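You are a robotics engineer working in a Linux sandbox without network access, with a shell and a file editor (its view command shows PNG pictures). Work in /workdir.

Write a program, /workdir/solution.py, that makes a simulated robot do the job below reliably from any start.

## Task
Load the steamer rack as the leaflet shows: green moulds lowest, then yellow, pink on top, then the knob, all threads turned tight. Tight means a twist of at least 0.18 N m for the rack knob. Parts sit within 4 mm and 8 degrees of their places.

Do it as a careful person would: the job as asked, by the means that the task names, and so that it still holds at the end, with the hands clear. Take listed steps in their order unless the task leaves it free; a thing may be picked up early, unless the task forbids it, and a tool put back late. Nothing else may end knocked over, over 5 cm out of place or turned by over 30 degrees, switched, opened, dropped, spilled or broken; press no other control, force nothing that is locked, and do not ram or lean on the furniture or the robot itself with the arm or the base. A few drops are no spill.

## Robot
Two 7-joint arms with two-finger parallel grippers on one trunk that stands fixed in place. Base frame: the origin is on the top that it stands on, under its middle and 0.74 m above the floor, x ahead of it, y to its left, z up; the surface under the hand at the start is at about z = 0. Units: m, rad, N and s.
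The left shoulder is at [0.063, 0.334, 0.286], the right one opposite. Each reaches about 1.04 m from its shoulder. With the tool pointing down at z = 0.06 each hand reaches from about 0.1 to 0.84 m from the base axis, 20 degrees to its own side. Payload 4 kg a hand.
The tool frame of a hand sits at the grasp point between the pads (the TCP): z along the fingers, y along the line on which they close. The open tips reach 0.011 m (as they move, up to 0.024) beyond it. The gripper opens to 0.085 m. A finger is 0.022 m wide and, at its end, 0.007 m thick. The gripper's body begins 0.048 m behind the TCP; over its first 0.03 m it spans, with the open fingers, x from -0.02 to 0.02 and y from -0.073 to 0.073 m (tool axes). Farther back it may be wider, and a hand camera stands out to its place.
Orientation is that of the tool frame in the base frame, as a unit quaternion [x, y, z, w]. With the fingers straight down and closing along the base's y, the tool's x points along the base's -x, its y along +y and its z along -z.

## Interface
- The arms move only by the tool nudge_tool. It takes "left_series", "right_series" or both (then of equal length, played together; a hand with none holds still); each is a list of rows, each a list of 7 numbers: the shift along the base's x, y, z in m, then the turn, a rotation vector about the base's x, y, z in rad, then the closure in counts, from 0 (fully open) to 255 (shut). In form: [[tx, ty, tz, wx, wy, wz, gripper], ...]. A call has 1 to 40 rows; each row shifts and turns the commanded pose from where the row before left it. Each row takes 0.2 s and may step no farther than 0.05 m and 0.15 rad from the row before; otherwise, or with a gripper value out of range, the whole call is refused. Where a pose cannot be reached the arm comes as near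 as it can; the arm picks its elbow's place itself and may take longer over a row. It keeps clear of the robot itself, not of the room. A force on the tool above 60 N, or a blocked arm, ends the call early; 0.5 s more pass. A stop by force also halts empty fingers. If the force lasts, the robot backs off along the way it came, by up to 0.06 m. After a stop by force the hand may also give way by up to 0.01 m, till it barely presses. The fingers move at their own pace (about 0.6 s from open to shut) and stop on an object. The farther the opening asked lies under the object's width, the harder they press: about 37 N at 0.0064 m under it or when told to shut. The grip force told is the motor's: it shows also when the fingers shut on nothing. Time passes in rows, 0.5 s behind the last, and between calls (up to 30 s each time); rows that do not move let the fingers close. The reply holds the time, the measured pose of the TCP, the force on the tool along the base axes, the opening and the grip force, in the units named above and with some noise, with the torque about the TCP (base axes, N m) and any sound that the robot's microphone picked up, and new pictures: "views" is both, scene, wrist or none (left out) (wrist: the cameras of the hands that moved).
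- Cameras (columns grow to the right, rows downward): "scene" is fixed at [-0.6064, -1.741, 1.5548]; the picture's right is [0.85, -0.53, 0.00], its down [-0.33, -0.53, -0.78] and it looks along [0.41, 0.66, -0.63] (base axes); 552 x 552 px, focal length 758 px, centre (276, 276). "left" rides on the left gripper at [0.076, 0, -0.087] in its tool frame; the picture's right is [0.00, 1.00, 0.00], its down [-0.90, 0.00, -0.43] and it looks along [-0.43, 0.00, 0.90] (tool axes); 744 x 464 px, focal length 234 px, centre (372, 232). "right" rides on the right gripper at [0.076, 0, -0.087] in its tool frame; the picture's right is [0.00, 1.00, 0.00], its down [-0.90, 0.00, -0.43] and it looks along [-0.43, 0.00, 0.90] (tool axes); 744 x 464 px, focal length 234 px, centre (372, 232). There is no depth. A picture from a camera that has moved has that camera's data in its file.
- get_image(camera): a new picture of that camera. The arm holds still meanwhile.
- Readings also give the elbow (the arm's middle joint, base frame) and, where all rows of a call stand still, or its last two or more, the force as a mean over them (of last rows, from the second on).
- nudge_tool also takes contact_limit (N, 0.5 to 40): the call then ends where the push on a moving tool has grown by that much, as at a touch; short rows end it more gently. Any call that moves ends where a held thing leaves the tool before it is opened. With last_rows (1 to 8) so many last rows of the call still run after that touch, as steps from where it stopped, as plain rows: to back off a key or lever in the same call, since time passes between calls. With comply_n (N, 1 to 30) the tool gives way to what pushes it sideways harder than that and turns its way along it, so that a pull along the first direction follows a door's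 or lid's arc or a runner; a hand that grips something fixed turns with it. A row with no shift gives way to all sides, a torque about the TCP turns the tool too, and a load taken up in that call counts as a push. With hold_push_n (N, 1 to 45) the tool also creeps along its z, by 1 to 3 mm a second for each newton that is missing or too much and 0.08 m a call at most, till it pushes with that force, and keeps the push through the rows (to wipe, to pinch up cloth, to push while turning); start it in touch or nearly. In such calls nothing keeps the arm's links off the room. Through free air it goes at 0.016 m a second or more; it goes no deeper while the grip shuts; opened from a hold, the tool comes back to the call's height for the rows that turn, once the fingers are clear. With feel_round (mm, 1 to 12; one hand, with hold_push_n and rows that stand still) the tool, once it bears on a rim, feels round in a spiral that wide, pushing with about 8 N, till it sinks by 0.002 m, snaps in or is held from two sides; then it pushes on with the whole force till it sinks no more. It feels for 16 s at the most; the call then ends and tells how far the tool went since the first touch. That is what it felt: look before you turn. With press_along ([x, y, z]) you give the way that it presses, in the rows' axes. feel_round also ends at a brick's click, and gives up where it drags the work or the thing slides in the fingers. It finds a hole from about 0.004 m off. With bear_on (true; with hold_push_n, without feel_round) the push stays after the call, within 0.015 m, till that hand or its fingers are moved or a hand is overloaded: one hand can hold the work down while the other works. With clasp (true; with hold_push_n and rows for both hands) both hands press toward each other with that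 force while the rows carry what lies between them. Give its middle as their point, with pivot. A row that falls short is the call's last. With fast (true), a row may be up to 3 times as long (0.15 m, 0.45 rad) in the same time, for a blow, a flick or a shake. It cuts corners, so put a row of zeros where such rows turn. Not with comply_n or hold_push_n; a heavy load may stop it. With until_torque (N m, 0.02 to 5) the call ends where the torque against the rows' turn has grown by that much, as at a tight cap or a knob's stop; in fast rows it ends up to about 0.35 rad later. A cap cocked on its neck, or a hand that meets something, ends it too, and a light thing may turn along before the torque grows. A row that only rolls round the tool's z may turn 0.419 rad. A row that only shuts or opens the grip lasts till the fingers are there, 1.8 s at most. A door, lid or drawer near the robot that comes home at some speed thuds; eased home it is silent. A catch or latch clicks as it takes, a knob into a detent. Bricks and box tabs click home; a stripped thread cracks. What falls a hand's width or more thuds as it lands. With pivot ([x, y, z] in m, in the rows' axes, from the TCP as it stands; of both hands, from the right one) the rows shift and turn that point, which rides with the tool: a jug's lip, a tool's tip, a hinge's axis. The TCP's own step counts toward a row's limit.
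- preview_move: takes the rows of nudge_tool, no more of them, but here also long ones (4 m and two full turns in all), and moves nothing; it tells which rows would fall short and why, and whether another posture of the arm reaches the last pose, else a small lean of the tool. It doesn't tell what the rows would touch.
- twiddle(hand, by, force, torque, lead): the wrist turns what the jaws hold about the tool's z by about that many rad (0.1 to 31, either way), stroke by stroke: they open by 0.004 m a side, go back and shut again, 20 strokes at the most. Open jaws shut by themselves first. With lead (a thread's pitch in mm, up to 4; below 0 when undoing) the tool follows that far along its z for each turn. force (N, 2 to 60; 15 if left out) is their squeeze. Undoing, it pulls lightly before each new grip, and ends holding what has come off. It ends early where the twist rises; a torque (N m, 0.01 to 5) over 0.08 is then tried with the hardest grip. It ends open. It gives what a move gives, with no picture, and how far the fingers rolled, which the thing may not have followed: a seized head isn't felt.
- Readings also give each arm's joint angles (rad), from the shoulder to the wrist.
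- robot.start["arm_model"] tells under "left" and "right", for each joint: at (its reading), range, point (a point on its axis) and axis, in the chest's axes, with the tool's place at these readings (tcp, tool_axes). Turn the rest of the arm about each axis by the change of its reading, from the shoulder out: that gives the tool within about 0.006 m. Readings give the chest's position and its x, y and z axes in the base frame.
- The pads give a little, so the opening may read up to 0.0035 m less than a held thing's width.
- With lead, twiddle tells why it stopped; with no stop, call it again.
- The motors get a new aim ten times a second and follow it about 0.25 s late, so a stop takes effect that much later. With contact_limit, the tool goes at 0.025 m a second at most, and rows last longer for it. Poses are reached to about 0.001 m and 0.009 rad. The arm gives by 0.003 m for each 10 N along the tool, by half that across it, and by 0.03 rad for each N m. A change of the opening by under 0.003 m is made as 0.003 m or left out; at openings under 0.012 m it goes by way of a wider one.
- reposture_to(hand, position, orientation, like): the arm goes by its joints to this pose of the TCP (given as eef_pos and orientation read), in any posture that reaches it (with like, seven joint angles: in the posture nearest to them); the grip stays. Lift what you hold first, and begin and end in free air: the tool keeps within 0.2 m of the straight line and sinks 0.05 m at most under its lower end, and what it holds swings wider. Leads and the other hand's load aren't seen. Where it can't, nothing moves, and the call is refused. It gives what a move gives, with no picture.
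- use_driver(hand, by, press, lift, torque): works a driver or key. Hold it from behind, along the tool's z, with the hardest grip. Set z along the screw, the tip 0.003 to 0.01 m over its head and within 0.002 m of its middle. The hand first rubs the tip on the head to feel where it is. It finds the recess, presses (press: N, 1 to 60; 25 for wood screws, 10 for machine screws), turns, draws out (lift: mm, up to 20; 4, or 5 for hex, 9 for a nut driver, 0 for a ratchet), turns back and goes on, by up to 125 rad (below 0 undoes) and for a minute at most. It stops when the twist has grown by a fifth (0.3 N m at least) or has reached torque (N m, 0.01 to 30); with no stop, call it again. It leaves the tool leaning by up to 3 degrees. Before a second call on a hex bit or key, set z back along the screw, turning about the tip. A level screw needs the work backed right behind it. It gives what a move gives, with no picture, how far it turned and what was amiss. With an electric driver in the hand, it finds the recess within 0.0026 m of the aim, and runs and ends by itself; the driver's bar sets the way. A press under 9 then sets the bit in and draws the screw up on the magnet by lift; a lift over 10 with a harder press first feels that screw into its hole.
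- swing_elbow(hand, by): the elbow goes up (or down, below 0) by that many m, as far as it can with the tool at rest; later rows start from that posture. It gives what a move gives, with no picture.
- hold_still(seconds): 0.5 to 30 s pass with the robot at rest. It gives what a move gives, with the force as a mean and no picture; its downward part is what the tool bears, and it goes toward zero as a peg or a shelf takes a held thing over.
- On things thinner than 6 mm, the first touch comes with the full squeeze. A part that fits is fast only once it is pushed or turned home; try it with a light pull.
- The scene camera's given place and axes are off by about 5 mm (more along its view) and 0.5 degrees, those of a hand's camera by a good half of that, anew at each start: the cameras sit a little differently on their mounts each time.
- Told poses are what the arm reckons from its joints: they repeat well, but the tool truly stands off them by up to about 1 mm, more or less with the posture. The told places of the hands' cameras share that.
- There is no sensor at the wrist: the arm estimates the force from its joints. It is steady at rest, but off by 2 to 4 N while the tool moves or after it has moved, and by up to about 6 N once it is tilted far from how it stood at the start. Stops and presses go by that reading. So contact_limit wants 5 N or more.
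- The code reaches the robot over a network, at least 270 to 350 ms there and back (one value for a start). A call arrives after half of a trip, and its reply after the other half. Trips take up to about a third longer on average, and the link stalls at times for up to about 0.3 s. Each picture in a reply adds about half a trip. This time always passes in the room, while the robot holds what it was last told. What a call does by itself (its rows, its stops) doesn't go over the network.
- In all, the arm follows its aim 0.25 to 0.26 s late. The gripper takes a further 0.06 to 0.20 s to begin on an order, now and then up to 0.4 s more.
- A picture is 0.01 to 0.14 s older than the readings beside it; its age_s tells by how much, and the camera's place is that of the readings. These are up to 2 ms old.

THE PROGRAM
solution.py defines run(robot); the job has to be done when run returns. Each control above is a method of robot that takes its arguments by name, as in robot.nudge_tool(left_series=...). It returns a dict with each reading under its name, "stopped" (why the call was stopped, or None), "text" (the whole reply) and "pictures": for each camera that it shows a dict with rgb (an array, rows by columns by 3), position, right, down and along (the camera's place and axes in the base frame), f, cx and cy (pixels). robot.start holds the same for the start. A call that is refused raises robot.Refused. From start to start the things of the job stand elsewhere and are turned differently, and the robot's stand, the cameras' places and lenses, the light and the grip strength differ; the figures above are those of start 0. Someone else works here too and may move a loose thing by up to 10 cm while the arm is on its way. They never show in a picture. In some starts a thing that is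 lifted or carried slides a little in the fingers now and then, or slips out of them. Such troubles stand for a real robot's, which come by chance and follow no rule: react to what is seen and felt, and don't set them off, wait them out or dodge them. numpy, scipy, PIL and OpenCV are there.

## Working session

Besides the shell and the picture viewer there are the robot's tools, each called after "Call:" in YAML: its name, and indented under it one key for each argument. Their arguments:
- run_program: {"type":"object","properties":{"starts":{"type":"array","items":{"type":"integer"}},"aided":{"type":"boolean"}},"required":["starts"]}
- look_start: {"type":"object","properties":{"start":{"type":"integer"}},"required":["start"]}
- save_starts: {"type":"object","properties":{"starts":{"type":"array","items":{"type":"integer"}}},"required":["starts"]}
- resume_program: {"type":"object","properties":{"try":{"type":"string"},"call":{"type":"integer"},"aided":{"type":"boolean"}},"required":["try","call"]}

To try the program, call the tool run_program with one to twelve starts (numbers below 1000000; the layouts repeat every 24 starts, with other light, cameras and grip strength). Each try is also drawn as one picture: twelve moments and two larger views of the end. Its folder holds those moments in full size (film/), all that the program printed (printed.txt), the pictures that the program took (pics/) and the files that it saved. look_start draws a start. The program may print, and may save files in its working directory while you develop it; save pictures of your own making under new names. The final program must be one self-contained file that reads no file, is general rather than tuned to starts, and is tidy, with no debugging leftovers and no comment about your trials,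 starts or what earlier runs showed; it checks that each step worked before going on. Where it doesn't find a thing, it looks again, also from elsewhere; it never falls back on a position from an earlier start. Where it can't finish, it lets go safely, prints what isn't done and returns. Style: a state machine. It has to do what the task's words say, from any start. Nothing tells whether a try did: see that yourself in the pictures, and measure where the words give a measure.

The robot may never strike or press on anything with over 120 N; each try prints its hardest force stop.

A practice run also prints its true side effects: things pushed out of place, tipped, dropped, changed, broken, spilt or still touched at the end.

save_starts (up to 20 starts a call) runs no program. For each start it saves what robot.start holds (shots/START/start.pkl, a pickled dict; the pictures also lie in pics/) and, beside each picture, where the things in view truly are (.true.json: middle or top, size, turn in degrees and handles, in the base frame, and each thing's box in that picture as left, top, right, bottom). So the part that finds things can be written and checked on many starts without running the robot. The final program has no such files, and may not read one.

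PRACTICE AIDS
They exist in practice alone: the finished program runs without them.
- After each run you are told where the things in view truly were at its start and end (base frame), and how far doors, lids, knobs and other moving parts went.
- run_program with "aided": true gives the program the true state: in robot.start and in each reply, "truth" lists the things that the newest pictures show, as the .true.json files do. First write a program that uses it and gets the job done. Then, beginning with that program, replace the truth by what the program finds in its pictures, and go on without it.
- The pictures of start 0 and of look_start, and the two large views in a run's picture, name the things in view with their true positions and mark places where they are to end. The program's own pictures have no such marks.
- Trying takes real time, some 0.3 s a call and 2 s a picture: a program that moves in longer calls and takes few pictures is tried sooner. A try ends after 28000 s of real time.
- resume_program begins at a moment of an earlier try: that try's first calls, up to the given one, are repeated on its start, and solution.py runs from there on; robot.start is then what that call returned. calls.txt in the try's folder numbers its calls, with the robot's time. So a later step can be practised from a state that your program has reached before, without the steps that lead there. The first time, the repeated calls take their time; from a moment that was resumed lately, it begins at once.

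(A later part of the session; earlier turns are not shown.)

```bash
cd /workdir; wc -l src/*.py dev/*.py; cat src/a_head.py src/b_kin.py
```

```text
   129 src/a_head.py
   213 src/b_kin.py
   440 src/c_arm.py
   143 src/d_vision.py
   127 src/e_fit.py
   200 src/f_plan.py
   488 src/g_job.py
    66 dev/ba1.py
    42 dev/base.py
    78 dev/dbg.py
    36 dev/e1.py
    20 dev/e10.py
    12 dev/e11.py
    37 dev/e2.py
    18 dev/e3.py
    28 dev/e4.py
     6 dev/e5.py
    15 dev/e6.py
    32 dev/e7.py
    31 dev/e8.py
    23 dev/e9.py
    16 dev/kin0.py
    12 dev/layouts.py
    13 dev/mont.py
    37 dev/off.py
    11 dev/show.py
    67 dev/sim.py
    26 dev/t_ba.py
    14 dev/t_col.py
    14 dev/t_det.py
     9 dev/t_knob.py
     9 dev/t_mask.py
    34 dev/t_plan.py
    41 dev/t_prof.py
    14 dev/t_rim.py
    20 dev/t_rod.py
    23 dev/t_survey.py
     6 dev/t_x.py
    25 dev/t_yaw.py
    25 dev/vis.py
    22 dev/why.py
  2622 total
"""Loads the steamer rack as its leaflet shows.

Order of work: plate, three green moulds, spacer, plate, three yellow moulds, spacer, plate,
three pink moulds, knob.  Every part is round, so it is found and measured by fitting circles
to the hand cameras' pictures.  Every move is first played through on a model of arms and room.
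Lengths are in m and angles in rad, in the base frame unless a comment says otherwise.
"""
import math
from collections import Counter
from dataclasses import dataclass, field, replace
from itertools import islice

import cv2
import numpy as np
from scipy.optimize import least_squares
from scipy.spatial.distance import cdist
from scipy.spatial.transform import Rotation

TAU = 2 * math.pi
UP = np.array([0.0, 0.0, 1.0])

# ---------------------------------------------------------------------------------- the parts

MOULD_COLOURS = ("green", "yellow", "pink")          # from the lowest tier to the top one
RADIUS = {"mould": 0.026, "plate": 0.075, "spacer": 0.011, "knob": 0.019, "foot": 0.07}
HEIGHT = {"mould": 0.034, "plate": 0.020, "spacer": 0.026, "knob": 0.040, "foot": 0.162}
TRAY_FLOOR = 0.004
SHEET = 0.003                                        # thickness of a plate
HUB_RADIUS, BORE_RADIUS, ROD_RADIUS = 0.012, 0.00575, 0.005
HOLE_RADIUS, HOLE_OFFSET = 0.023, 0.046
VENT_RADIUS = 0.0027
VENTS = ((0.034, 0.0), (0.048, 0.0), (0.062, 0.0), (0.066, 0.2443), (0.066, -0.2443))
COLLAR_TOP = 0.034                                   # the lowest plate rests here
TIER = HEIGHT["plate"] + HEIGHT["spacer"]
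MOULD_SEAT = 0.019                                   # a seated mould's rim above its plate's underside
ROD_TOP = HEIGHT["foot"]


class Trouble(Exception):
    """A step did not work out; the state machine decides what to do about it."""


@dataclass(eq=False)
class Part:
    kind: str
    xy: np.ndarray
    base: float = 0.0                                # height of its underside
    yaw: float = 0.0                                 # plates: the way from the hub to a hole
    colour: str = ""
    views: list = field(default_factory=list)        # pictures taken since it has stood there

    @property
    def top(self):
        return self.base + HEIGHT[self.kind]

    @property
    def racked(self):
        """Whether it is up on the rack, and not on the table or a tray."""
        return self.base > 0.012

    @property
    def name(self):
        return f"{self.colour} {self.kind}".strip()


# ------------------------------------------------------------------------------ small geometry

def wrap(angle, period=TAU):
    return (angle + period / 2) % period - period / 2


def heading(angle):
    return np.stack([np.cos(angle), np.sin(angle)], -1)


def bearing(vector):
    return np.arctan2(vector[..., 1], vector[..., 0])


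def length(vector):
    return np.sqrt(np.einsum("...i,...i", vector, vector))


def cross(a, b):
    return a[..., [1, 2, 0]] * b[..., [2, 0, 1]] - a[..., [2, 0, 1]] * b[..., [1, 2, 0]]


def turn(axis, angle):
    """Rotation matrices about the x (0), y (1) or z (2) axis."""
    angle = np.asarray(angle, float)
    i, j = (axis + 1) % 3, (axis + 2) % 3
    matrix = np.zeros(angle.shape + (3, 3))
    matrix[..., axis, axis] = 1
    matrix[..., i, i] = matrix[..., j, j] = np.cos(angle)
    matrix[..., j, i] = np.sin(angle)
    matrix[..., i, j] = -np.sin(angle)
    return matrix


def transposed(matrix):
    return np.swapaxes(matrix, -1, -2)


def tool_axes(pose):
    """A pose is (x, y, z, azimuth, tilt).  The fingers close level and across the azimuth; the
    wrist leans by the tilt towards the azimuth, and the camera is on the side away from it."""
    return turn(2, pose[..., 3]) @ turn(1, pose[..., 4]) @ np.diag([-1.0, 1.0, -1.0])


def resample(corners, step, swing, ease=False):
    """Poses along a polyline of poses, at most about `step` and `swing` apart."""
    corners = np.asarray(corners, float)
    delta = np.diff(corners, axis=0)
    cost = np.maximum(length(delta[:, :3]) / step, length(delta[:, 3:]) / swing) + 1e-9
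    reach = np.r_[0, np.cumsum(cost)]
    share = np.linspace(0, 1, math.ceil(reach[-1] * (1.5 if ease else 1)) + 1)
    if ease:
        share = share * share * (3 - 2 * share)
    return np.stack([np.interp(share * reach[-1], reach, column) for column in corners.T], -1)


def raised(pose, by):
    return pose + np.array([0, 0, by, 0, 0])


def turned(pose, by):
    return pose + np.array([0, 0, 0, by, 0])


# ---------------------------------------------------------------------------------- kinematics

class Kinematics:
    """One arm's chain.  All methods take whole arrays of postures or poses."""

    def __init__(self, model, chest):
        self.at = np.array(model["at"])
        self.low, self.high = np.array(model["range"]).T
        points, axes = np.array(model["point"]) + chest, np.array(model["axis"])
        axes /= length(axes)[:, None]
        self.hinges = np.stack([np.c_[points, np.ones(7)], np.c_[axes, np.zeros(7)]], -1)
        self.twists = np.zeros((7, 4, 4))
        self.twists[:, :3, :3] = cross(np.eye(3), axes[:, None])
        self.twists[:, :3, 3] = cross(points, axes)
        self.tool = np.r_[np.c_[np.array(model["tool_axes"]).T, model["tcp"] + chest], [(0, 0, 0, 1)]]
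        joints, axes, tcp, self.upright_tool = self.forward(np.zeros(7))
        self.sense = np.sign(axes.sum(1))
        self.shoulder = np.r_[joints[0, :2], joints[1, 2]]
        self.upper, self.fore, self.reach = np.diff(np.r_[joints[[1, 3, 5], 2], tcp[2]])

    def forward(self, q):
        """Joint points, joint axes, TCP and tool axes."""
        angle = (q - self.at)[..., None, None]
        frames = np.eye(4) + np.sin(angle) * self.twists + (1 - np.cos(angle)) * (self.twists @ self.twists)
        for i in range(1, 7):
            frames[..., i, :, :] = frames[..., i - 1, :, :] @ frames[..., i, :, :]
        hinges, tool = frames @ self.hinges, frames[..., 6, :3, :] @ self.tool
        return hinges[..., :3, 0], hinges[..., :3, 1], tool[..., 3], tool[..., :3]

    def jacobian(self, q):
        """The tool's motion for each joint (7 by 6), the elbow's rise for each, TCP and tool axes."""
        joints, hinges, tcp, tool = self.forward(q)
        rise = cross(hinges, joints[..., 3:4, :] - joints)[..., 2] * (np.arange(7) < 3)
        return np.concatenate([cross(hinges, tcp[..., None, :] - joints), hinges], -1), rise, tcp, tool

    def step(self, q, position, axes):
        """The least joint change towards a tool pose, as the arm itself makes it; the miss before it;
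        and the joint change that lifts the elbow most with the tool at rest."""
        jacobian, rise, tcp, tool = self.jacobian(q)
        miss = np.concatenate([position - tcp, 0.5 * cross(transposed(tool), transposed(axes)).sum(-2)], -1)
        wanted = np.concatenate([miss[..., None], transposed(jacobian) @ rise[..., None]], -1)
        change = jacobian @ np.linalg.solve(transposed(jacobian) @ jacobian + 1e-6 * np.eye(6), wanted)
        return q + change[..., 0], length(miss), rise - change[..., 1]

    def follow(self, q, poses):
        """The postures that rows along these poses lead through; NaN once the arm falls short."""
        track = []
        for position, axes in zip(poses[..., :3], tool_axes(poses)):
            moved = self.step(self.step(q, position, axes)[0], position, axes)[0]
            q = np.where(np.abs(moved - q).max(-1, keepdims=True) < 0.5, moved, np.nan)
            track.append(q)
        return np.array(track)

    def swings(self, q, leeway):
        """The postures on the elbow's way down and on its way up, with the tool at rest.

        They are NaN near the top of its circle: it stops short of it, and might leave it either way."""
        _, _, position, axes = self.forward(q)
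        way, least_rate = np.array([[-1.0], [1.0]]), np.array([[0.02], [0.034]]) - 0.03 * leeway
        q, track, going, before = np.stack([q, q]), [], True, 0
        for _ in range(14):
            q, _, lift = self.step(q, position, axes)
            rate = length(lift)
            free = lift * (way / (rate + 1e-9))[..., None]
            going = going & (rate > least_rate) & ((free * before).sum(-1) >= 0)
            track.append(np.where(going[..., None], q, np.nan))
            q, before = q + 0.17 * free, free
        return np.array(track)

    def agility(self, q):
        """How far a posture is from those in which the hand cannot move in some direction."""
        jacobian = self.jacobian(q)[0]
        return np.sqrt(np.abs(np.linalg.eigvalsh(transposed(jacobian) @ jacobian)[..., 0]))

    def postures(self, poses):
        """For each pose, postures over a range of elbow places; NaN where there is none."""
        position, axes = poses[:, None, :3], tool_axes(poses)[:, None]
        span = position - self.reach * axes[..., 2] - self.shoulder
        far = length(span)[..., None]
        along = (self.upper ** 2 - self.fore ** 2 + far ** 2) / (2 * far)
        side = cross(span, UP)
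        side /= length(side)[..., None] + 1e-9
        swivel = np.radians(np.arange(-96, 97, 12))[:, None]
        ring = np.cos(swivel) * cross(side, span / far) + np.sin(swivel) * side
        elbow = span / far * along + np.sqrt(np.maximum(self.upper ** 2 - along ** 2, 0)) * ring
        q1, q2 = bearing(elbow), np.arccos(np.clip(elbow[..., 2] / length(elbow), -1, 1))
        frame = turn(2, q1) @ turn(1, q2)
        fore = (transposed(frame) @ (span - elbow)[..., None])[..., 0]
        q3, q4 = bearing(fore), np.arccos(np.clip(fore[..., 2] / length(fore), -1, 1))
        rest = transposed(frame @ turn(2, q3) @ turn(1, q4)) @ axes @ self.upright_tool.T
        q5, q6 = bearing(rest[..., 2]), np.arccos(np.clip(rest[..., 2, 2], -1, 1))
        q7 = np.arctan2(rest[..., 2, 1], -rest[..., 2, 0])
        q = np.stack([q1, q2, q3, q4, q5, q6, q7], -1) * self.sense
        moved = self.step(q, position, axes)[0]
        return np.where(np.abs(moved - q).max(-1, keepdims=True) < 0.3, moved, np.nan)

    def slack(self, q):
        """The angle that each joint has left to its limit; the elbow may go closer to being folded."""
        return np.minimum(q - self.low, self.high + 0.1 * (np.arange(7) == 3) - q)

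    def elbow_height(self, q):
        return self.forward(q)[0][..., 3, 2]

    def links(self, q):
        """Balls (x, y, z, radius) that cover upper arm and forearm, and the tool's pose."""
        joints, _, tcp, tool = self.forward(q)
        shoulder, elbow, wrist = (joints[..., i, None, :] for i in (1, 3, 5))
        centres = np.concatenate([shoulder + np.array([[0.4], [0.6], [0.8], [1]]) * (elbow - shoulder),
                                  elbow + np.array([[0.25], [0.5], [0.75], [1]]) * (wrist - elbow)], -2)
        radii = np.broadcast_to([0.05, 0.05, 0.055, 0.065, 0.052, 0.048, 0.048, 0.055], centres.shape[:-1])
        return np.concatenate([centres, radii[..., None]], -1), tcp, tool


# ------------------------------------------------------------------------- the hand's own shape

CAMERA = np.array([0.076, 0.0, -0.087])              # tool frame
FULLY_OPEN = 0.085
PAD_HALF_WIDTH = 0.011
WRIST_BALLS = np.array([(0, 0, -0.25, 0.047), (0, 0, -0.2, 0.047), (0, 0, -0.145, 0.043),
                        (0.055, 0.025, -0.17, 0.025), (0.055, -0.025, -0.17, 0.025)])
BRACKET_BALLS = np.array([(0.077, 0, -0.1, 0.022), (-0.04, 0, -0.105, 0.024)])


def finger_reach(opening):
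    """How far the finger tips stand beyond the TCP: they swing out as they close."""
    return math.sqrt(0.057 ** 2 - (opening / 2 - 0.005) ** 2) - 0.0321


def finger_balls(opening):
    """Balls (x, y, z, radius) in the tool frame that cover the fingers and the palm."""
    pad, tip = opening / 2, finger_reach(opening)
    balls = [(x, pad + 0.004, tip - z, 0.004) for x in (-0.0075, 0, 0.0075)
             for z in (0.0035, 0.011, 0.019, 0.027, 0.035)]
    balls += [(0, pad + 0.008, tip - z, 0.007) for z in (0.011, 0.021, 0.031)]
    for x in (-0.011, 0, 0.011):
        balls += [(x, pad + y, tip - 0.044, 0.009) for y in (0.009, 0.022)]
        balls += [(x, y, z, 0.008) for y, z in np.linspace((pad + 0.008, tip - 0.053), (0.014, -0.08), 4)]
    for x in (-0.005, 0.005):
        balls += [(x, y, z, 0.01) for y, z in np.linspace((pad + 0.028, tip - 0.052), (0.062, -0.072), 3)]
    balls += [(0, 0.008, -0.06, 0.013), (0, 0.024, -0.076, 0.014), (0, 0.042, -0.084, 0.013)]
    balls = np.array(balls)
    return np.vstack([balls, balls * (1, -1, 1, 1)])


def carried(balls, position, axes):
    """Tool-frame balls in the base frame, for any number of tool poses."""
    centres = position[..., None, :] + balls[:, :3] @ transposed(axes)
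    return np.concatenate([centres, np.broadcast_to(balls[:, 3:], centres.shape[:-1] + (1,))], -1)


# ------------------------------------------------------------------------------------ the room

FAR = 0.06                                           # gaps wider than this need not be exact


def post_gap(balls, posts):
    """Each ball's distance from the nearest upright cylinder (x, y, radius, bottom, top)."""
    x, y, z, size = np.moveaxis(balls, -1, 0)
    gap = np.full(x.shape, FAR)
    for *middle, radius, bottom, top in posts:
        over = np.maximum(z - top, bottom - z)
        near = over - size < FAR
        if near.any():
            out, over = np.sqrt((x[near] - middle[0]) ** 2 + (y[near] - middle[1]) ** 2) - radius, over[near]
            apart = np.where((out > 0) & (over > 0), np.sqrt(out ** 2 + over ** 2), np.maximum(out, over))
            gap[near] = np.minimum(gap[near], apart - size[near])
    return gap


def ball_gap(balls, others):
    """Each ball's distance from the nearest of the others."""
    squares = ((balls[..., :3] ** 2).sum(-1)[..., None] + (others[..., None, :, :3] ** 2).sum(-1)
               - 2 * balls[..., :3] @ transposed(others[..., :3]))
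    return (np.sqrt(np.abs(squares)) - others[..., None, :, 3]).min(-1) - balls[..., 3]


class Room:
    """The shelf overhead, the two walls, the leaflet and the robot's camera mast.

    Until the trays have been seen, walls and leaflet are taken to be as near as they can be."""
    SHELF_UNDERSIDE = 0.688
    MAST = ((0, 0, 0.058, 0, 0.12), (0.025, 0, 0.04, 0.11, 0.17), (-0.06, 0, 0.05, 0.11, 0.2),
            *((0.04 - 0.235 * z, 0, 0.034, z - 0.06, z + 0.06) for z in np.arange(0.2, 0.9, 0.12)))   # it leans back
    CLUTTER = 0.06                                   # nothing loose on the table is higher
    TRAY_PLACES = np.array([(-0.047, -0.083), (-0.047, 0), (0.094, 0.083)])     # of the plates; x and y each sorted
    LAST_ROW = 0.081                                 # of the moulds, behind the shelf's front

    def __init__(self):
        self.shelf_front, self.back_wall, self.side_wall = 0.255, 0.64, 0.41
        self.leaflet_front, self.leaflet_side = 0.39, -0.08

    def fit_round(self, parts):
        """Widens the room by what is seen: the plates' tray stands in its corner, and the leaflet
        beside that tray, behind the last row of moulds."""
        plates = np.sort([part.xy for part in parts if part.kind == "plate"], axis=0)
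        if len(plates):
            x, y = (plates - self.TRAY_PLACES[-len(plates):]).min(0)
            x = max([x] + sorted(part.xy[0] - self.LAST_ROW for part in parts if part.kind == "mould")[:-2])
            self.shelf_front = max(self.shelf_front, x)
            self.back_wall = max(self.back_wall, x + 0.37)
            self.side_wall = max(self.side_wall, y + 0.31)
            self.leaflet_front = max(self.leaflet_front, x + 0.133)
            self.leaflet_side = min(self.leaflet_side, (plates - self.TRAY_PLACES[:len(plates)])[:, 1].max() - 0.37)

    def gap(self, balls):
        x, y, z, radius = np.moveaxis(balls, -1, 0)
        before, below = self.shelf_front - x, self.SHELF_UNDERSIDE - z
        shelf = np.where((before > 0) & (below > 0), np.hypot(before, below), np.maximum(before, below))
        leaflet = np.maximum.reduce([0.89 * (self.leaflet_front + 0.5 * z - x), z - 0.27, y - self.leaflet_side])
        nearest = np.minimum.reduce([shelf, leaflet, self.back_wall - x, self.side_wall - y])
        return np.minimum(nearest - radius, post_gap(balls, self.MAST))
```

```bash
cd /workdir; cat src/c_arm.py
```

```text
# ------------------------------------------------------------------------------- moving an arm

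ARM_MARGIN = 0.012                                   # least distance of a link from anything
JOINT_MARGIN = 0.22                                  # least angle left to a joint limit
LEAST_AGILITY = 0.055
AMPLE = 0.7                                          # more ease than this is no better
SWING_COST = 0.04
CRUISE = ROD_TOP + 0.055                             # the empty hand travels at least this high
COURSES = ("round", "wide", "straight")
PARKING = {"left": ((0.28, 0.5), (0.34, 0.29), (0.27, 0.3)), "right": ((0.13, -0.61), (0.1, -0.56))}

STRIDE = np.array([0.14, 0.14, 0.06, 0.75, 0.3])     # the longest leg of a detour
DETOUR_BOUNDS = (-0.1, -0.7, 0.17, -np.inf, -0.3), (0.52, 0.55, 0.36, np.inf, 1.0)


@dataclass
class Reach:
    """Postures that the arm can be in at the end of some legs.  Each has what it costs to get
    there, the number of the posture that it set out from, and the elbow's rise before each leg."""
    q: np.ndarray
    cost: np.ndarray
    origin: np.ndarray
    rises: np.ndarray

    @classmethod
    def of(cls, q, cost=0.0):
        q = np.atleast_2d(q)
        return cls(q, np.zeros(len(q)) + cost, np.arange(len(q)), np.zeros((len(q), 0)))

    def take(self, which):
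        return Reach(self.q[which], self.cost[which], self.origin[which], self.rises[which])

    def thinned(self):
        """Without the postures that are close to a cheaper one."""
        kept, left = [], np.argsort(self.cost)
        while len(left):
            kept.append(left[0])
            left = left[length(self.q[left] - self.q[left[0]]) > 0.14]
        return self.take(kept)


@dataclass
class Aim:
    """A pose for the empty hand, the legs that are to follow, and the postures there that allow them."""
    pose: np.ndarray
    onward: list
    postures: np.ndarray
    cost: float
    purpose: object = None


@dataclass
class Way:
    aim: Aim
    legs: list
    cost: float


def apart(postures, others):
    """How far each posture is from each of the others; the joints that carry the arm count most."""
    weights = (1.5, 4, 0.7, 2.5, 0.3, 0.5, 0.2)
    return cdist(postures * weights, others * weights)


def most_novel(postures, known, count):
    """The numbers of those postures that are most unlike the known ones and each other."""
    novelty, chosen = apart(postures, known).min(1), []
    while len(chosen) < min(count, len(postures)):
        chosen.append(novelty.argmax())
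        novelty = np.minimum(novelty, apart(postures, postures[chosen[-1:]])[:, 0])
    return chosen


def legs_of(path):
    """Cuts a path of the hand into short legs, between which the elbow may be swung."""
    poses = resample(path, 0.035, 0.15)
    cuts = np.linspace(0, len(poses) - 1, math.ceil((len(poses) - 1) / 5) + 1).round().astype(int)
    return [poses[a:b + 1] for a, b in zip(cuts, cuts[1:])]


def upright_midway(path):
    """The same path with the hand held upright in its middle, where it then rolls more easily."""
    return np.c_[path[:, :4], path[:, 4] * np.clip(np.abs(np.linspace(-2.5, 2.5, len(path))) - 1, 0, 1)]


def strain(ease):
    return np.maximum(AMPLE - ease, 0) ** 2


def legs_between(poses):
    return [resample(ends, 0.035, 0.15) for ends in zip(poses, poses[1:])]


class Detours:
    """A tree of routes for the empty hand, which branch out from the postures of some aims.

    They unwind a joint, or bring the elbow over the top of its circle, which no swing does."""

    def __init__(self, arm, aims, posts):
        self.arm, self.posts = arm, posts
        self.aims = [aim for aim in aims for _ in aim.postures]
        self.routes = [aim.pose[None] for aim in self.aims]
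        self.q, self.cost = np.vstack([aim.postures for aim in aims]), np.array([aim.cost for aim in self.aims])
        self.staleness = np.zeros(len(self.q))

    def grow(self, wanted):
        """Adds random legs to the routes that end near the wanted postures or in new ground."""
        arm, posts, draw = self.arm, self.posts, self.arm.draw
        parents = np.argsort(self.staleness)[:25]
        self.staleness[parents] += 0.5
        reach = Reach.of(self.q[parents], self.cost[parents])
        least = arm.outset(reach, posts) if len(self.q) < 50 else 0.05
        reach = arm.swung(reach, posts, least, 0)
        reach = reach.take(draw.integers(len(reach.q), size=600))
        starts = np.array([self.routes[k][-1] for k in parents[reach.origin]])
        ends = np.clip(starts + STRIDE * draw.uniform(-1, 1, starts.shape), *DETOUR_BOUNDS)
        reach, free = arm.followed(reach, np.linspace(starts, ends, 6), posts, least)
        kept = np.flatnonzero(free)[most_novel(reach.q[free], self.q, 90)]
        kept = kept[arm.passes(np.linspace(starts[kept], ends[kept], 12), posts)]
        reach = reach.take(kept)
        self.aims += [self.aims[k] for k in parents[reach.origin]]
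        self.routes += [np.vstack([self.routes[k], end]) for k, end in zip(parents[reach.origin], ends[kept])]
        self.staleness = np.r_[self.staleness, apart(reach.q, wanted).min(1) - 3 * apart(reach.q, self.q).min(1)]
        self.q, self.cost = np.vstack([self.q, reach.q]), np.r_[self.cost, reach.cost]
        return np.arange(len(self.q) - len(kept), len(self.q))


class Arm:
    """One arm: its readings, its clearance in the room, and its moves.

    The hand goes exactly along the rows that it is given, while the elbow drifts along.  The shelf
    is too low for the elbow, so it is swung aside, with the hand at rest, wherever that is needed."""

    def __init__(self, robot, side, readings, room):
        self.robot, self.side, self.readings, self.room = robot, side, readings, room
        self.kin = Kinematics(robot.start["arm_model"][side], np.array(robot.start["chest position"]))
        self.column = (*self.kin.shoulder[:2], 0.05, 0, 0.34)
        self.other = None
        self.aim = self.position, self.axes          # the commanded pose
        self.closure = 0
        self.mount = np.zeros(6)                     # the camera's true place on its mount
        self.shunned = []                            # grips that have not worked
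        self.draw = np.random.default_rng(0)

    @property
    def q(self):
        return np.array(self.readings[self.side + "_joint angles"])

    @property
    def position(self):
        return np.array(self.readings[self.side + "_eef_pos"])

    @property
    def axes(self):
        return Rotation.from_quat(self.readings[self.side + "_orientation"]).as_matrix()

    @property
    def opening(self):
        return self.readings[self.side + "_opening"]

    @property
    def pose(self):
        """The commanded pose as (x, y, z, azimuth, tilt)."""
        position, axes = self.aim
        azimuth = bearing(axes[:, 1]) - math.pi / 2
        return np.r_[position, azimuth, math.atan2(-axes[:2, 2] @ heading(azimuth), -axes[2, 2])]

    def holds(self, width):
        return self.readings[self.side + "_finger_force"] > 6 and abs(self.opening - width) < 0.008

    # -- clearance

    def outline(self):
        """A few balls that cover the whole arm as it stands now."""
        links, tcp, tool = self.kin.links(self.q)
        hand = np.vstack([WRIST_BALLS, BRACKET_BALLS, (0, 0.035, -0.06, 0.045), (0, -0.035, -0.06, 0.045),
                          (0, 0, -0.01, 0.055)])
        return np.vstack([links, carried(hand, tcp, tool)])

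    def surroundings_gap(self, balls, posts):
        return np.minimum.reduce([self.room.gap(balls), ball_gap(balls, self.other.outline()),
                                  post_gap(balls, [self.column, self.other.column, *posts])])

    def eases(self, q, posts):
        """How freely each joint and each piece of arm and wrist stands in these postures.

        Below 0 a margin is broken."""
        valid = np.isfinite(q).all(-1)
        links, tcp, tool = self.kin.links(q[valid])
        wrist = carried(WRIST_BALLS, tcp, tool)
        gaps = self.surroundings_gap(np.concatenate([links, wrist], -2), [post for post in posts if post[4] > 0.1])
        gaps[:, :8] = np.minimum(gaps[:, :8], links[..., 2] - links[..., 3] - Room.CLUTTER)
        gaps[:, 8:] = np.minimum(gaps[:, 8:], ball_gap(wrist, links[:, :3]))
        slack = self.kin.slack(q[valid]) - JOINT_MARGIN
        untangled = np.minimum(slack[:, [2, 4]].min(1) / 1.4, AMPLE + q[valid, 1] * self.kin.sense[1])
        eases = np.full(valid.shape + (9 + gaps.shape[1],), -10.0)
        eases[valid] = np.c_[slack / 0.25, np.maximum(untangled, 0.2),
                             (self.kin.agility(q[valid]) - LEAST_AGILITY) / 0.06, (gaps - ARM_MARGIN) / 0.03]
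        return eases

    def standing_ease(self, poses, posts):
        """The ease at each pose with the best place of the elbow, however the rolling joints are wound."""
        return np.delete(self.eases(self.kin.postures(poses), posts), [0, 2, 4, 6, 7], -1).min(-1).max(-1)

    def hand_gap(self, poses, opening, posts, load=()):
        """The clearance of the fingers, and of what they hold, at each pose."""
        balls = np.vstack([finger_balls(opening), BRACKET_BALLS, *load])
        return self.surroundings_gap(carried(balls, poses[..., :3], tool_axes(poses)), posts).min(-1)

    # -- planning

    def aim_at(self, pose, onward, cost, posts, purpose=None):
        """The aim, if any posture at this pose lets the arm go on along the legs."""
        q = self.kin.postures(pose[None])[0]
        q = np.vstack([q, q * (1, -1, 1, 1, 1, 1, 1) + (math.pi, 0, math.pi, 0, 0, 0, 0)])
        if self.q[5] * self.kin.sense[5] < 0:        # the wrist is bent the other way
            q = np.vstack([q, q * (1, 1, 1, 1, 1, -1, 1) + (0, 0, 0, 0, math.pi, 0, math.pi)])
        q = wrap(q[self.eases(wrap(q), posts).min(-1) >= 0])
        end = len(q) and self.rehearse(Reach.of(q), onward, posts)
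        return Aim(pose, onward, q[np.unique(end.origin)], cost, purpose) if end else None

    def outset(self, reach, posts):
        """The least eases for the first legs: what stands too tight may stay so, but get no worse."""
        return np.minimum(self.eases(reach.q, posts).max(0) - 0.05, 0)

    def swung(self, reach, posts, least, leeway):
        """These postures, and all that a swing of the elbow leads to."""
        q = self.kin.swings(reach.q, leeway)[1:]
        eases, rises = self.eases(q, posts), self.kin.elbow_height(q) - self.kin.elbow_height(reach.q)
        costs = SWING_COST + 0.1 * np.abs(rises) + 0.2 * np.maximum.accumulate(strain(eases.min(-1)))
        worth = np.logical_and.accumulate((eases >= least).all(-1)) & (np.abs(rises) > 0.012)
        before, none = reach.take(np.r_[np.arange(len(reach.q)), np.nonzero(worth)[2]]), 0 * reach.cost
        return Reach(np.vstack([reach.q, q[worth]]), before.cost + np.r_[none, costs[worth]], before.origin,
                     np.column_stack([before.rises, np.r_[none, rises[worth]]]))

    def followed(self, reach, leg, posts, least):
        """Where a leg takes these postures, and which of them have room all along it."""
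        track = self.kin.follow(reach.q, leg)
        eases = self.eases(track, posts)
        return (replace(reach, q=track[-1], cost=reach.cost + 0.005 * len(leg) + strain(eases.min(-1)).mean(0)),
                (eases >= least).all((0, 2)))

    def rehearse(self, reach, legs, posts, leeway=0.0):
        """Plays legs through on the model, with every swing before each; None if there is no way."""
        outset = self.outset(reach, posts)
        for count, leg in enumerate(legs):
            least = np.minimum(outset * (count < 2), -leeway)
            reach, free = self.followed(self.swung(reach, posts, least, leeway).thinned(), leg, posts, least)
            if not free.any():
                return None
            reach = reach.take(free)
        return reach

    def bearing_change(self, start, end):
        """By how much the arm turns about its column between two places."""
        return bearing(end[:2] - self.kin.shoulder[:2]) - bearing(start[:2] - self.kin.shoulder[:2])

    def winding(self, twist):
        """About how far the last joint turns, if the hand is turned by this much against the arm."""
        return -self.kin.sense[6] * twist

    def path(self, start, end, level, ramp, course):
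        """A path of the hand between two poses: straight, round the arm's column, or wider round it.

        Over the share `ramp` of the way at each end the hand goes to and from the level."""
        share = np.linspace(0, 1, 10)
        path = start + share[:, None] * (end - start)
        if course != "straight":
            column = self.kin.shoulder[:2]
            radius = np.interp(share, (0, 1), length(path[[0, -1], :2] - column))
            radius += 0.09 * np.sin(math.pi * share) * (course == "wide")
            angle = bearing(start[:2] - column) + share * self.bearing_change(start, end)
            path[:, :2] = column + radius[:, None] * heading(angle)
        path[:, 2] = np.interp(share, (0, ramp, 1 - ramp, 1), (start[2], level, level, end[2])) if ramp else level
        return np.vstack([start, path, end])

    def passes(self, paths, posts):
        """Whether the empty hand has room along these paths, given by their poses along the first axis."""
        least = min(ARM_MARGIN, self.hand_gap(self.pose, self.opening, posts) - 0.002)
        return self.hand_gap(paths, self.opening, posts).min(0) >= least

    def plain_paths(self, start, end, posts, least_ease):
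        """Those of the usual paths between two poses that seem to have room for the empty hand."""
        for ramp in (1 / 3, 0):
            for course in COURSES:
                path = self.path(start, end, max(CRUISE, (start[2] + end[2]) / 2), ramp, course)
                rolling = abs(end[3] - start[3] - self.bearing_change(start, end)) > 1 and min(start[4], end[4]) > 0.2
                for path in (upright_midway(path), path) if rolling else (path,):
                    if self.passes(resample(path, 0.015, 0.1), posts) and self.standing_ease(path[2:-2], posts).min() >= least_ease:
                        yield path

    def completed(self, q, route, return_route, aim, posts):
        """The way along a route that ends in this posture, plainly on to the end of the aim's
        return route, with the wrist going either way round, and back along that."""
        reach, start, target = Reach.of(q), route[-1], return_route[-1]
        before, after = legs_between(route), legs_between(return_route[::-1])
        unturned = start[3] + self.bearing_change(start, target)
        rolls = {by: abs(q[6] + self.winding(by)) for by in wrap(target[3] - unturned) + TAU * np.arange(-1, 2)}
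        for by in sorted((by for by in rolls if rolls[by] < 3.8), key=rolls.get):
            end = np.r_[target[:3], unturned + by, target[4]]
            for path in islice(self.plain_paths(start, end, posts, self.outset(reach, posts).min()), 1 if before or after else 3):
                there = self.rehearse(reach, legs_of(path), posts)
                done = there and self.rehearse(there, after + aim.onward, posts)
                if done:
                    return Way(aim, before + legs_of(path) + after, aim.cost + done.cost.min() + 0.1 * len(before))
                if there:
                    break
        return None

    def detour_to(self, aims, posts, patience):
        """Grows routes from the arm and from the aims in turn, and tries to join those that come close."""
        out, back = Detours(self, [Aim(self.pose, [], self.q[None], 0.0)], posts), Detours(self, aims, posts)
        for count in range(patience):
            outs, backs = (np.arange(len(out.q)), back.grow(out.q)) if count % 2 else (out.grow(back.q), np.arange(len(back.q)))
            gaps = apart(out.q[outs], back.q[backs])
            guess = np.where(gaps < 2, gaps + 0.3 * (out.cost[outs, None] + back.cost[backs]), np.inf)
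            for _ in range(3):
                if np.isfinite(guess).any():
                    row, column = np.unravel_index(guess.argmin(), guess.shape)
                    guess[row], guess[:, column], i, k = np.inf, np.inf, outs[row], backs[column]
                    way = self.completed(out.q[i], out.routes[i], back.routes[k], back.aims[k], posts)
                    if way:
                        return way
        return None

    def way_to(self, aims, posts, patience):
        """The cheapest way found to one of these aims, which come the likeliest first; or None."""
        tried, ways = [], []
        for aim in aims:
            tried.append(aim)
            ways += filter(None, [self.completed(self.q, self.pose[None], aim.pose[None], aim, posts)])
            if ways and min(way.cost for way in ways) < aim.cost + 0.8 + 0.3 * len(tried):
                break
        if tried and not ways:
            return self.detour_to(tried, posts, patience)
        return min(ways, key=lambda way: way.cost, default=None)

    # -- moves

    def call(self, control, **arguments):
        try:
            self.readings.update(control(**arguments))
        except self.robot.Refused as refusal:
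            raise Trouble(f"the {self.side} arm refused a move: {refusal}") from refusal
        if self.readings["stopped"]:
            self.aim = self.position, self.axes
        return self.readings["stopped"]

    def rows(self, poses):
        positions = np.vstack([self.aim[0], poses[:, :3]])
        axes = np.concatenate([self.aim[1][None], tool_axes(poses)])
        turns = Rotation.from_matrix(axes[1:] @ transposed(axes[:-1])).as_rotvec()
        return [[*map(float, row), self.closure] for row in np.hstack([np.diff(positions, axis=0), turns])]

    def glide(self, *corners, step=0.03, swing=0.13, **options):
        """Moves the tool through these poses; gives the reason if it was stopped on the way."""
        corners = np.vstack([self.pose, *corners])
        corners[:, 3] = np.unwrap(corners[:, 3])
        poses = resample(corners, step, swing, ease=True)[1:]
        for piece in np.array_split(poses, math.ceil(len(poses) / 40)):
            rows = self.rows(piece)
            self.aim = piece[-1, :3], tool_axes(piece[-1])
            stopped = self.call(self.robot.nudge_tool, **{self.side + "_series": rows}, **options)
            if stopped:
                return stopped
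        return None

    def move(self, *corners, **options):
        """A glide through free air, which has to arrive."""
        stopped = self.glide(*corners, **options)
        if stopped or length(self.position - self.aim[0]) > 0.006:
            self.aim = self.position, self.axes
            raise Trouble(f"the {self.side} hand did not arrive: {stopped or 'it fell short'}")

    def swing(self, rise):
        before = self.q
        stopped = self.call(self.robot.swing_elbow, hand=self.side, by=float(rise + math.copysign(0.003, rise)))
        if stopped or length(self.q - before) < 0.025:
            raise Trouble(f"the {self.side} elbow did not swing: {stopped or 'it fell short'}")

    def go(self, legs, posts, ahead=()):
        """Goes along these legs, and leaves the elbow where it is needed for the legs ahead."""
        legs, swings = list(legs), 0
        while legs or ahead:
            reach = (self.rehearse(Reach.of(self.q), [*legs, *ahead], posts, leeway=0.15)
                     or self.rehearse(Reach.of(self.q), [*legs, *ahead], posts, leeway=0.35))
            if reach is None or swings > 4:
                raise Trouble(f"the {self.side} arm has no room to go on")
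            rises = reach.rises[(reach.cost + 0.05 * swings * (reach.rises[:, 0] != 0)).argmin()]
            if rises[0]:
                self.swing(rises[0])
                swings += 1
            elif legs:
                count = min(np.r_[np.flatnonzero(rises), len(legs), 4])
                self.move(*(leg[1:] for leg in legs[:count]))
                legs, swings = legs[count:], 0
            else:
                break

    def set_opening(self, opening):
        self.closure = int(np.clip(round(255 * (1 - opening / FULLY_OPEN)), 0, 255))
        self.call(self.robot.nudge_tool, **{self.side + "_series": [[0.0] * 6 + [self.closure]]})

    def rise(self, posts):
        """Lifts the hand straight up, clear of the parts round it."""
        pose = self.pose
        top = max([Room.CLUTTER] + [top for x, y, radius, _, top in posts if length(pose[:2] - (x, y)) < radius + 0.08])
        if pose[2] < top + 0.04:
            self.glide(raised(pose, top + 0.04 - pose[2]), contact_limit=15)

    def shot(self):
        return Shot(self, self.robot.get_image(camera=self.side)["pictures"][self.side])

    # -- places to stand

    def stand_at(self, poses, posts, dislike, patience):
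        """Takes the empty hand to the least disliked of these poses that it finds a way to."""
        ease = np.minimum(self.standing_ease(poses, posts), (self.hand_gap(poses, self.opening, posts) - ARM_MARGIN) / 0.03)
        order = [k for k in np.argsort(dislike + 2 * strain(ease)) if ease[k] >= 0]
        way = self.way_to(filter(None, (self.aim_at(poses[k], [], dislike[k], posts) for k in order[:6])), posts, patience)
        if way is None:
            raise Trouble(f"the {self.side} arm finds no way to where it should stand")
        self.go(way.legs, posts)

    def stand_over(self, eye, azimuth, posts):
        """Brings the camera to this point, looking down, with the hand near this azimuth."""
        poses = np.array([(0, 0, 0, azimuth + by, tilt) for by in np.arange(12) * TAU / 12 for tilt in (0.1, 0.3)])
        poses[:, :3] = eye - tool_axes(poses) @ CAMERA
        self.stand_at(poses, posts, np.abs(wrap(poses[:, 3] - azimuth)), 40)

    def park(self, posts):
        """Folds the arm away to its own side of the table."""
        places = np.array(PARKING[self.side])
        if length(places - self.position[:2]).min() > 0.02 or self.position[2] < CRUISE - 0.02:
            start = self.pose
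            poses = np.array([(*place, CRUISE, start[3] + self.bearing_change(start, place) + by, 0)
                              for place in places for by in (0, 0.7, -0.7, 1.4, -1.4)])
            self.stand_at(poses, posts, 0.1 * np.arange(len(poses)), 150)
```

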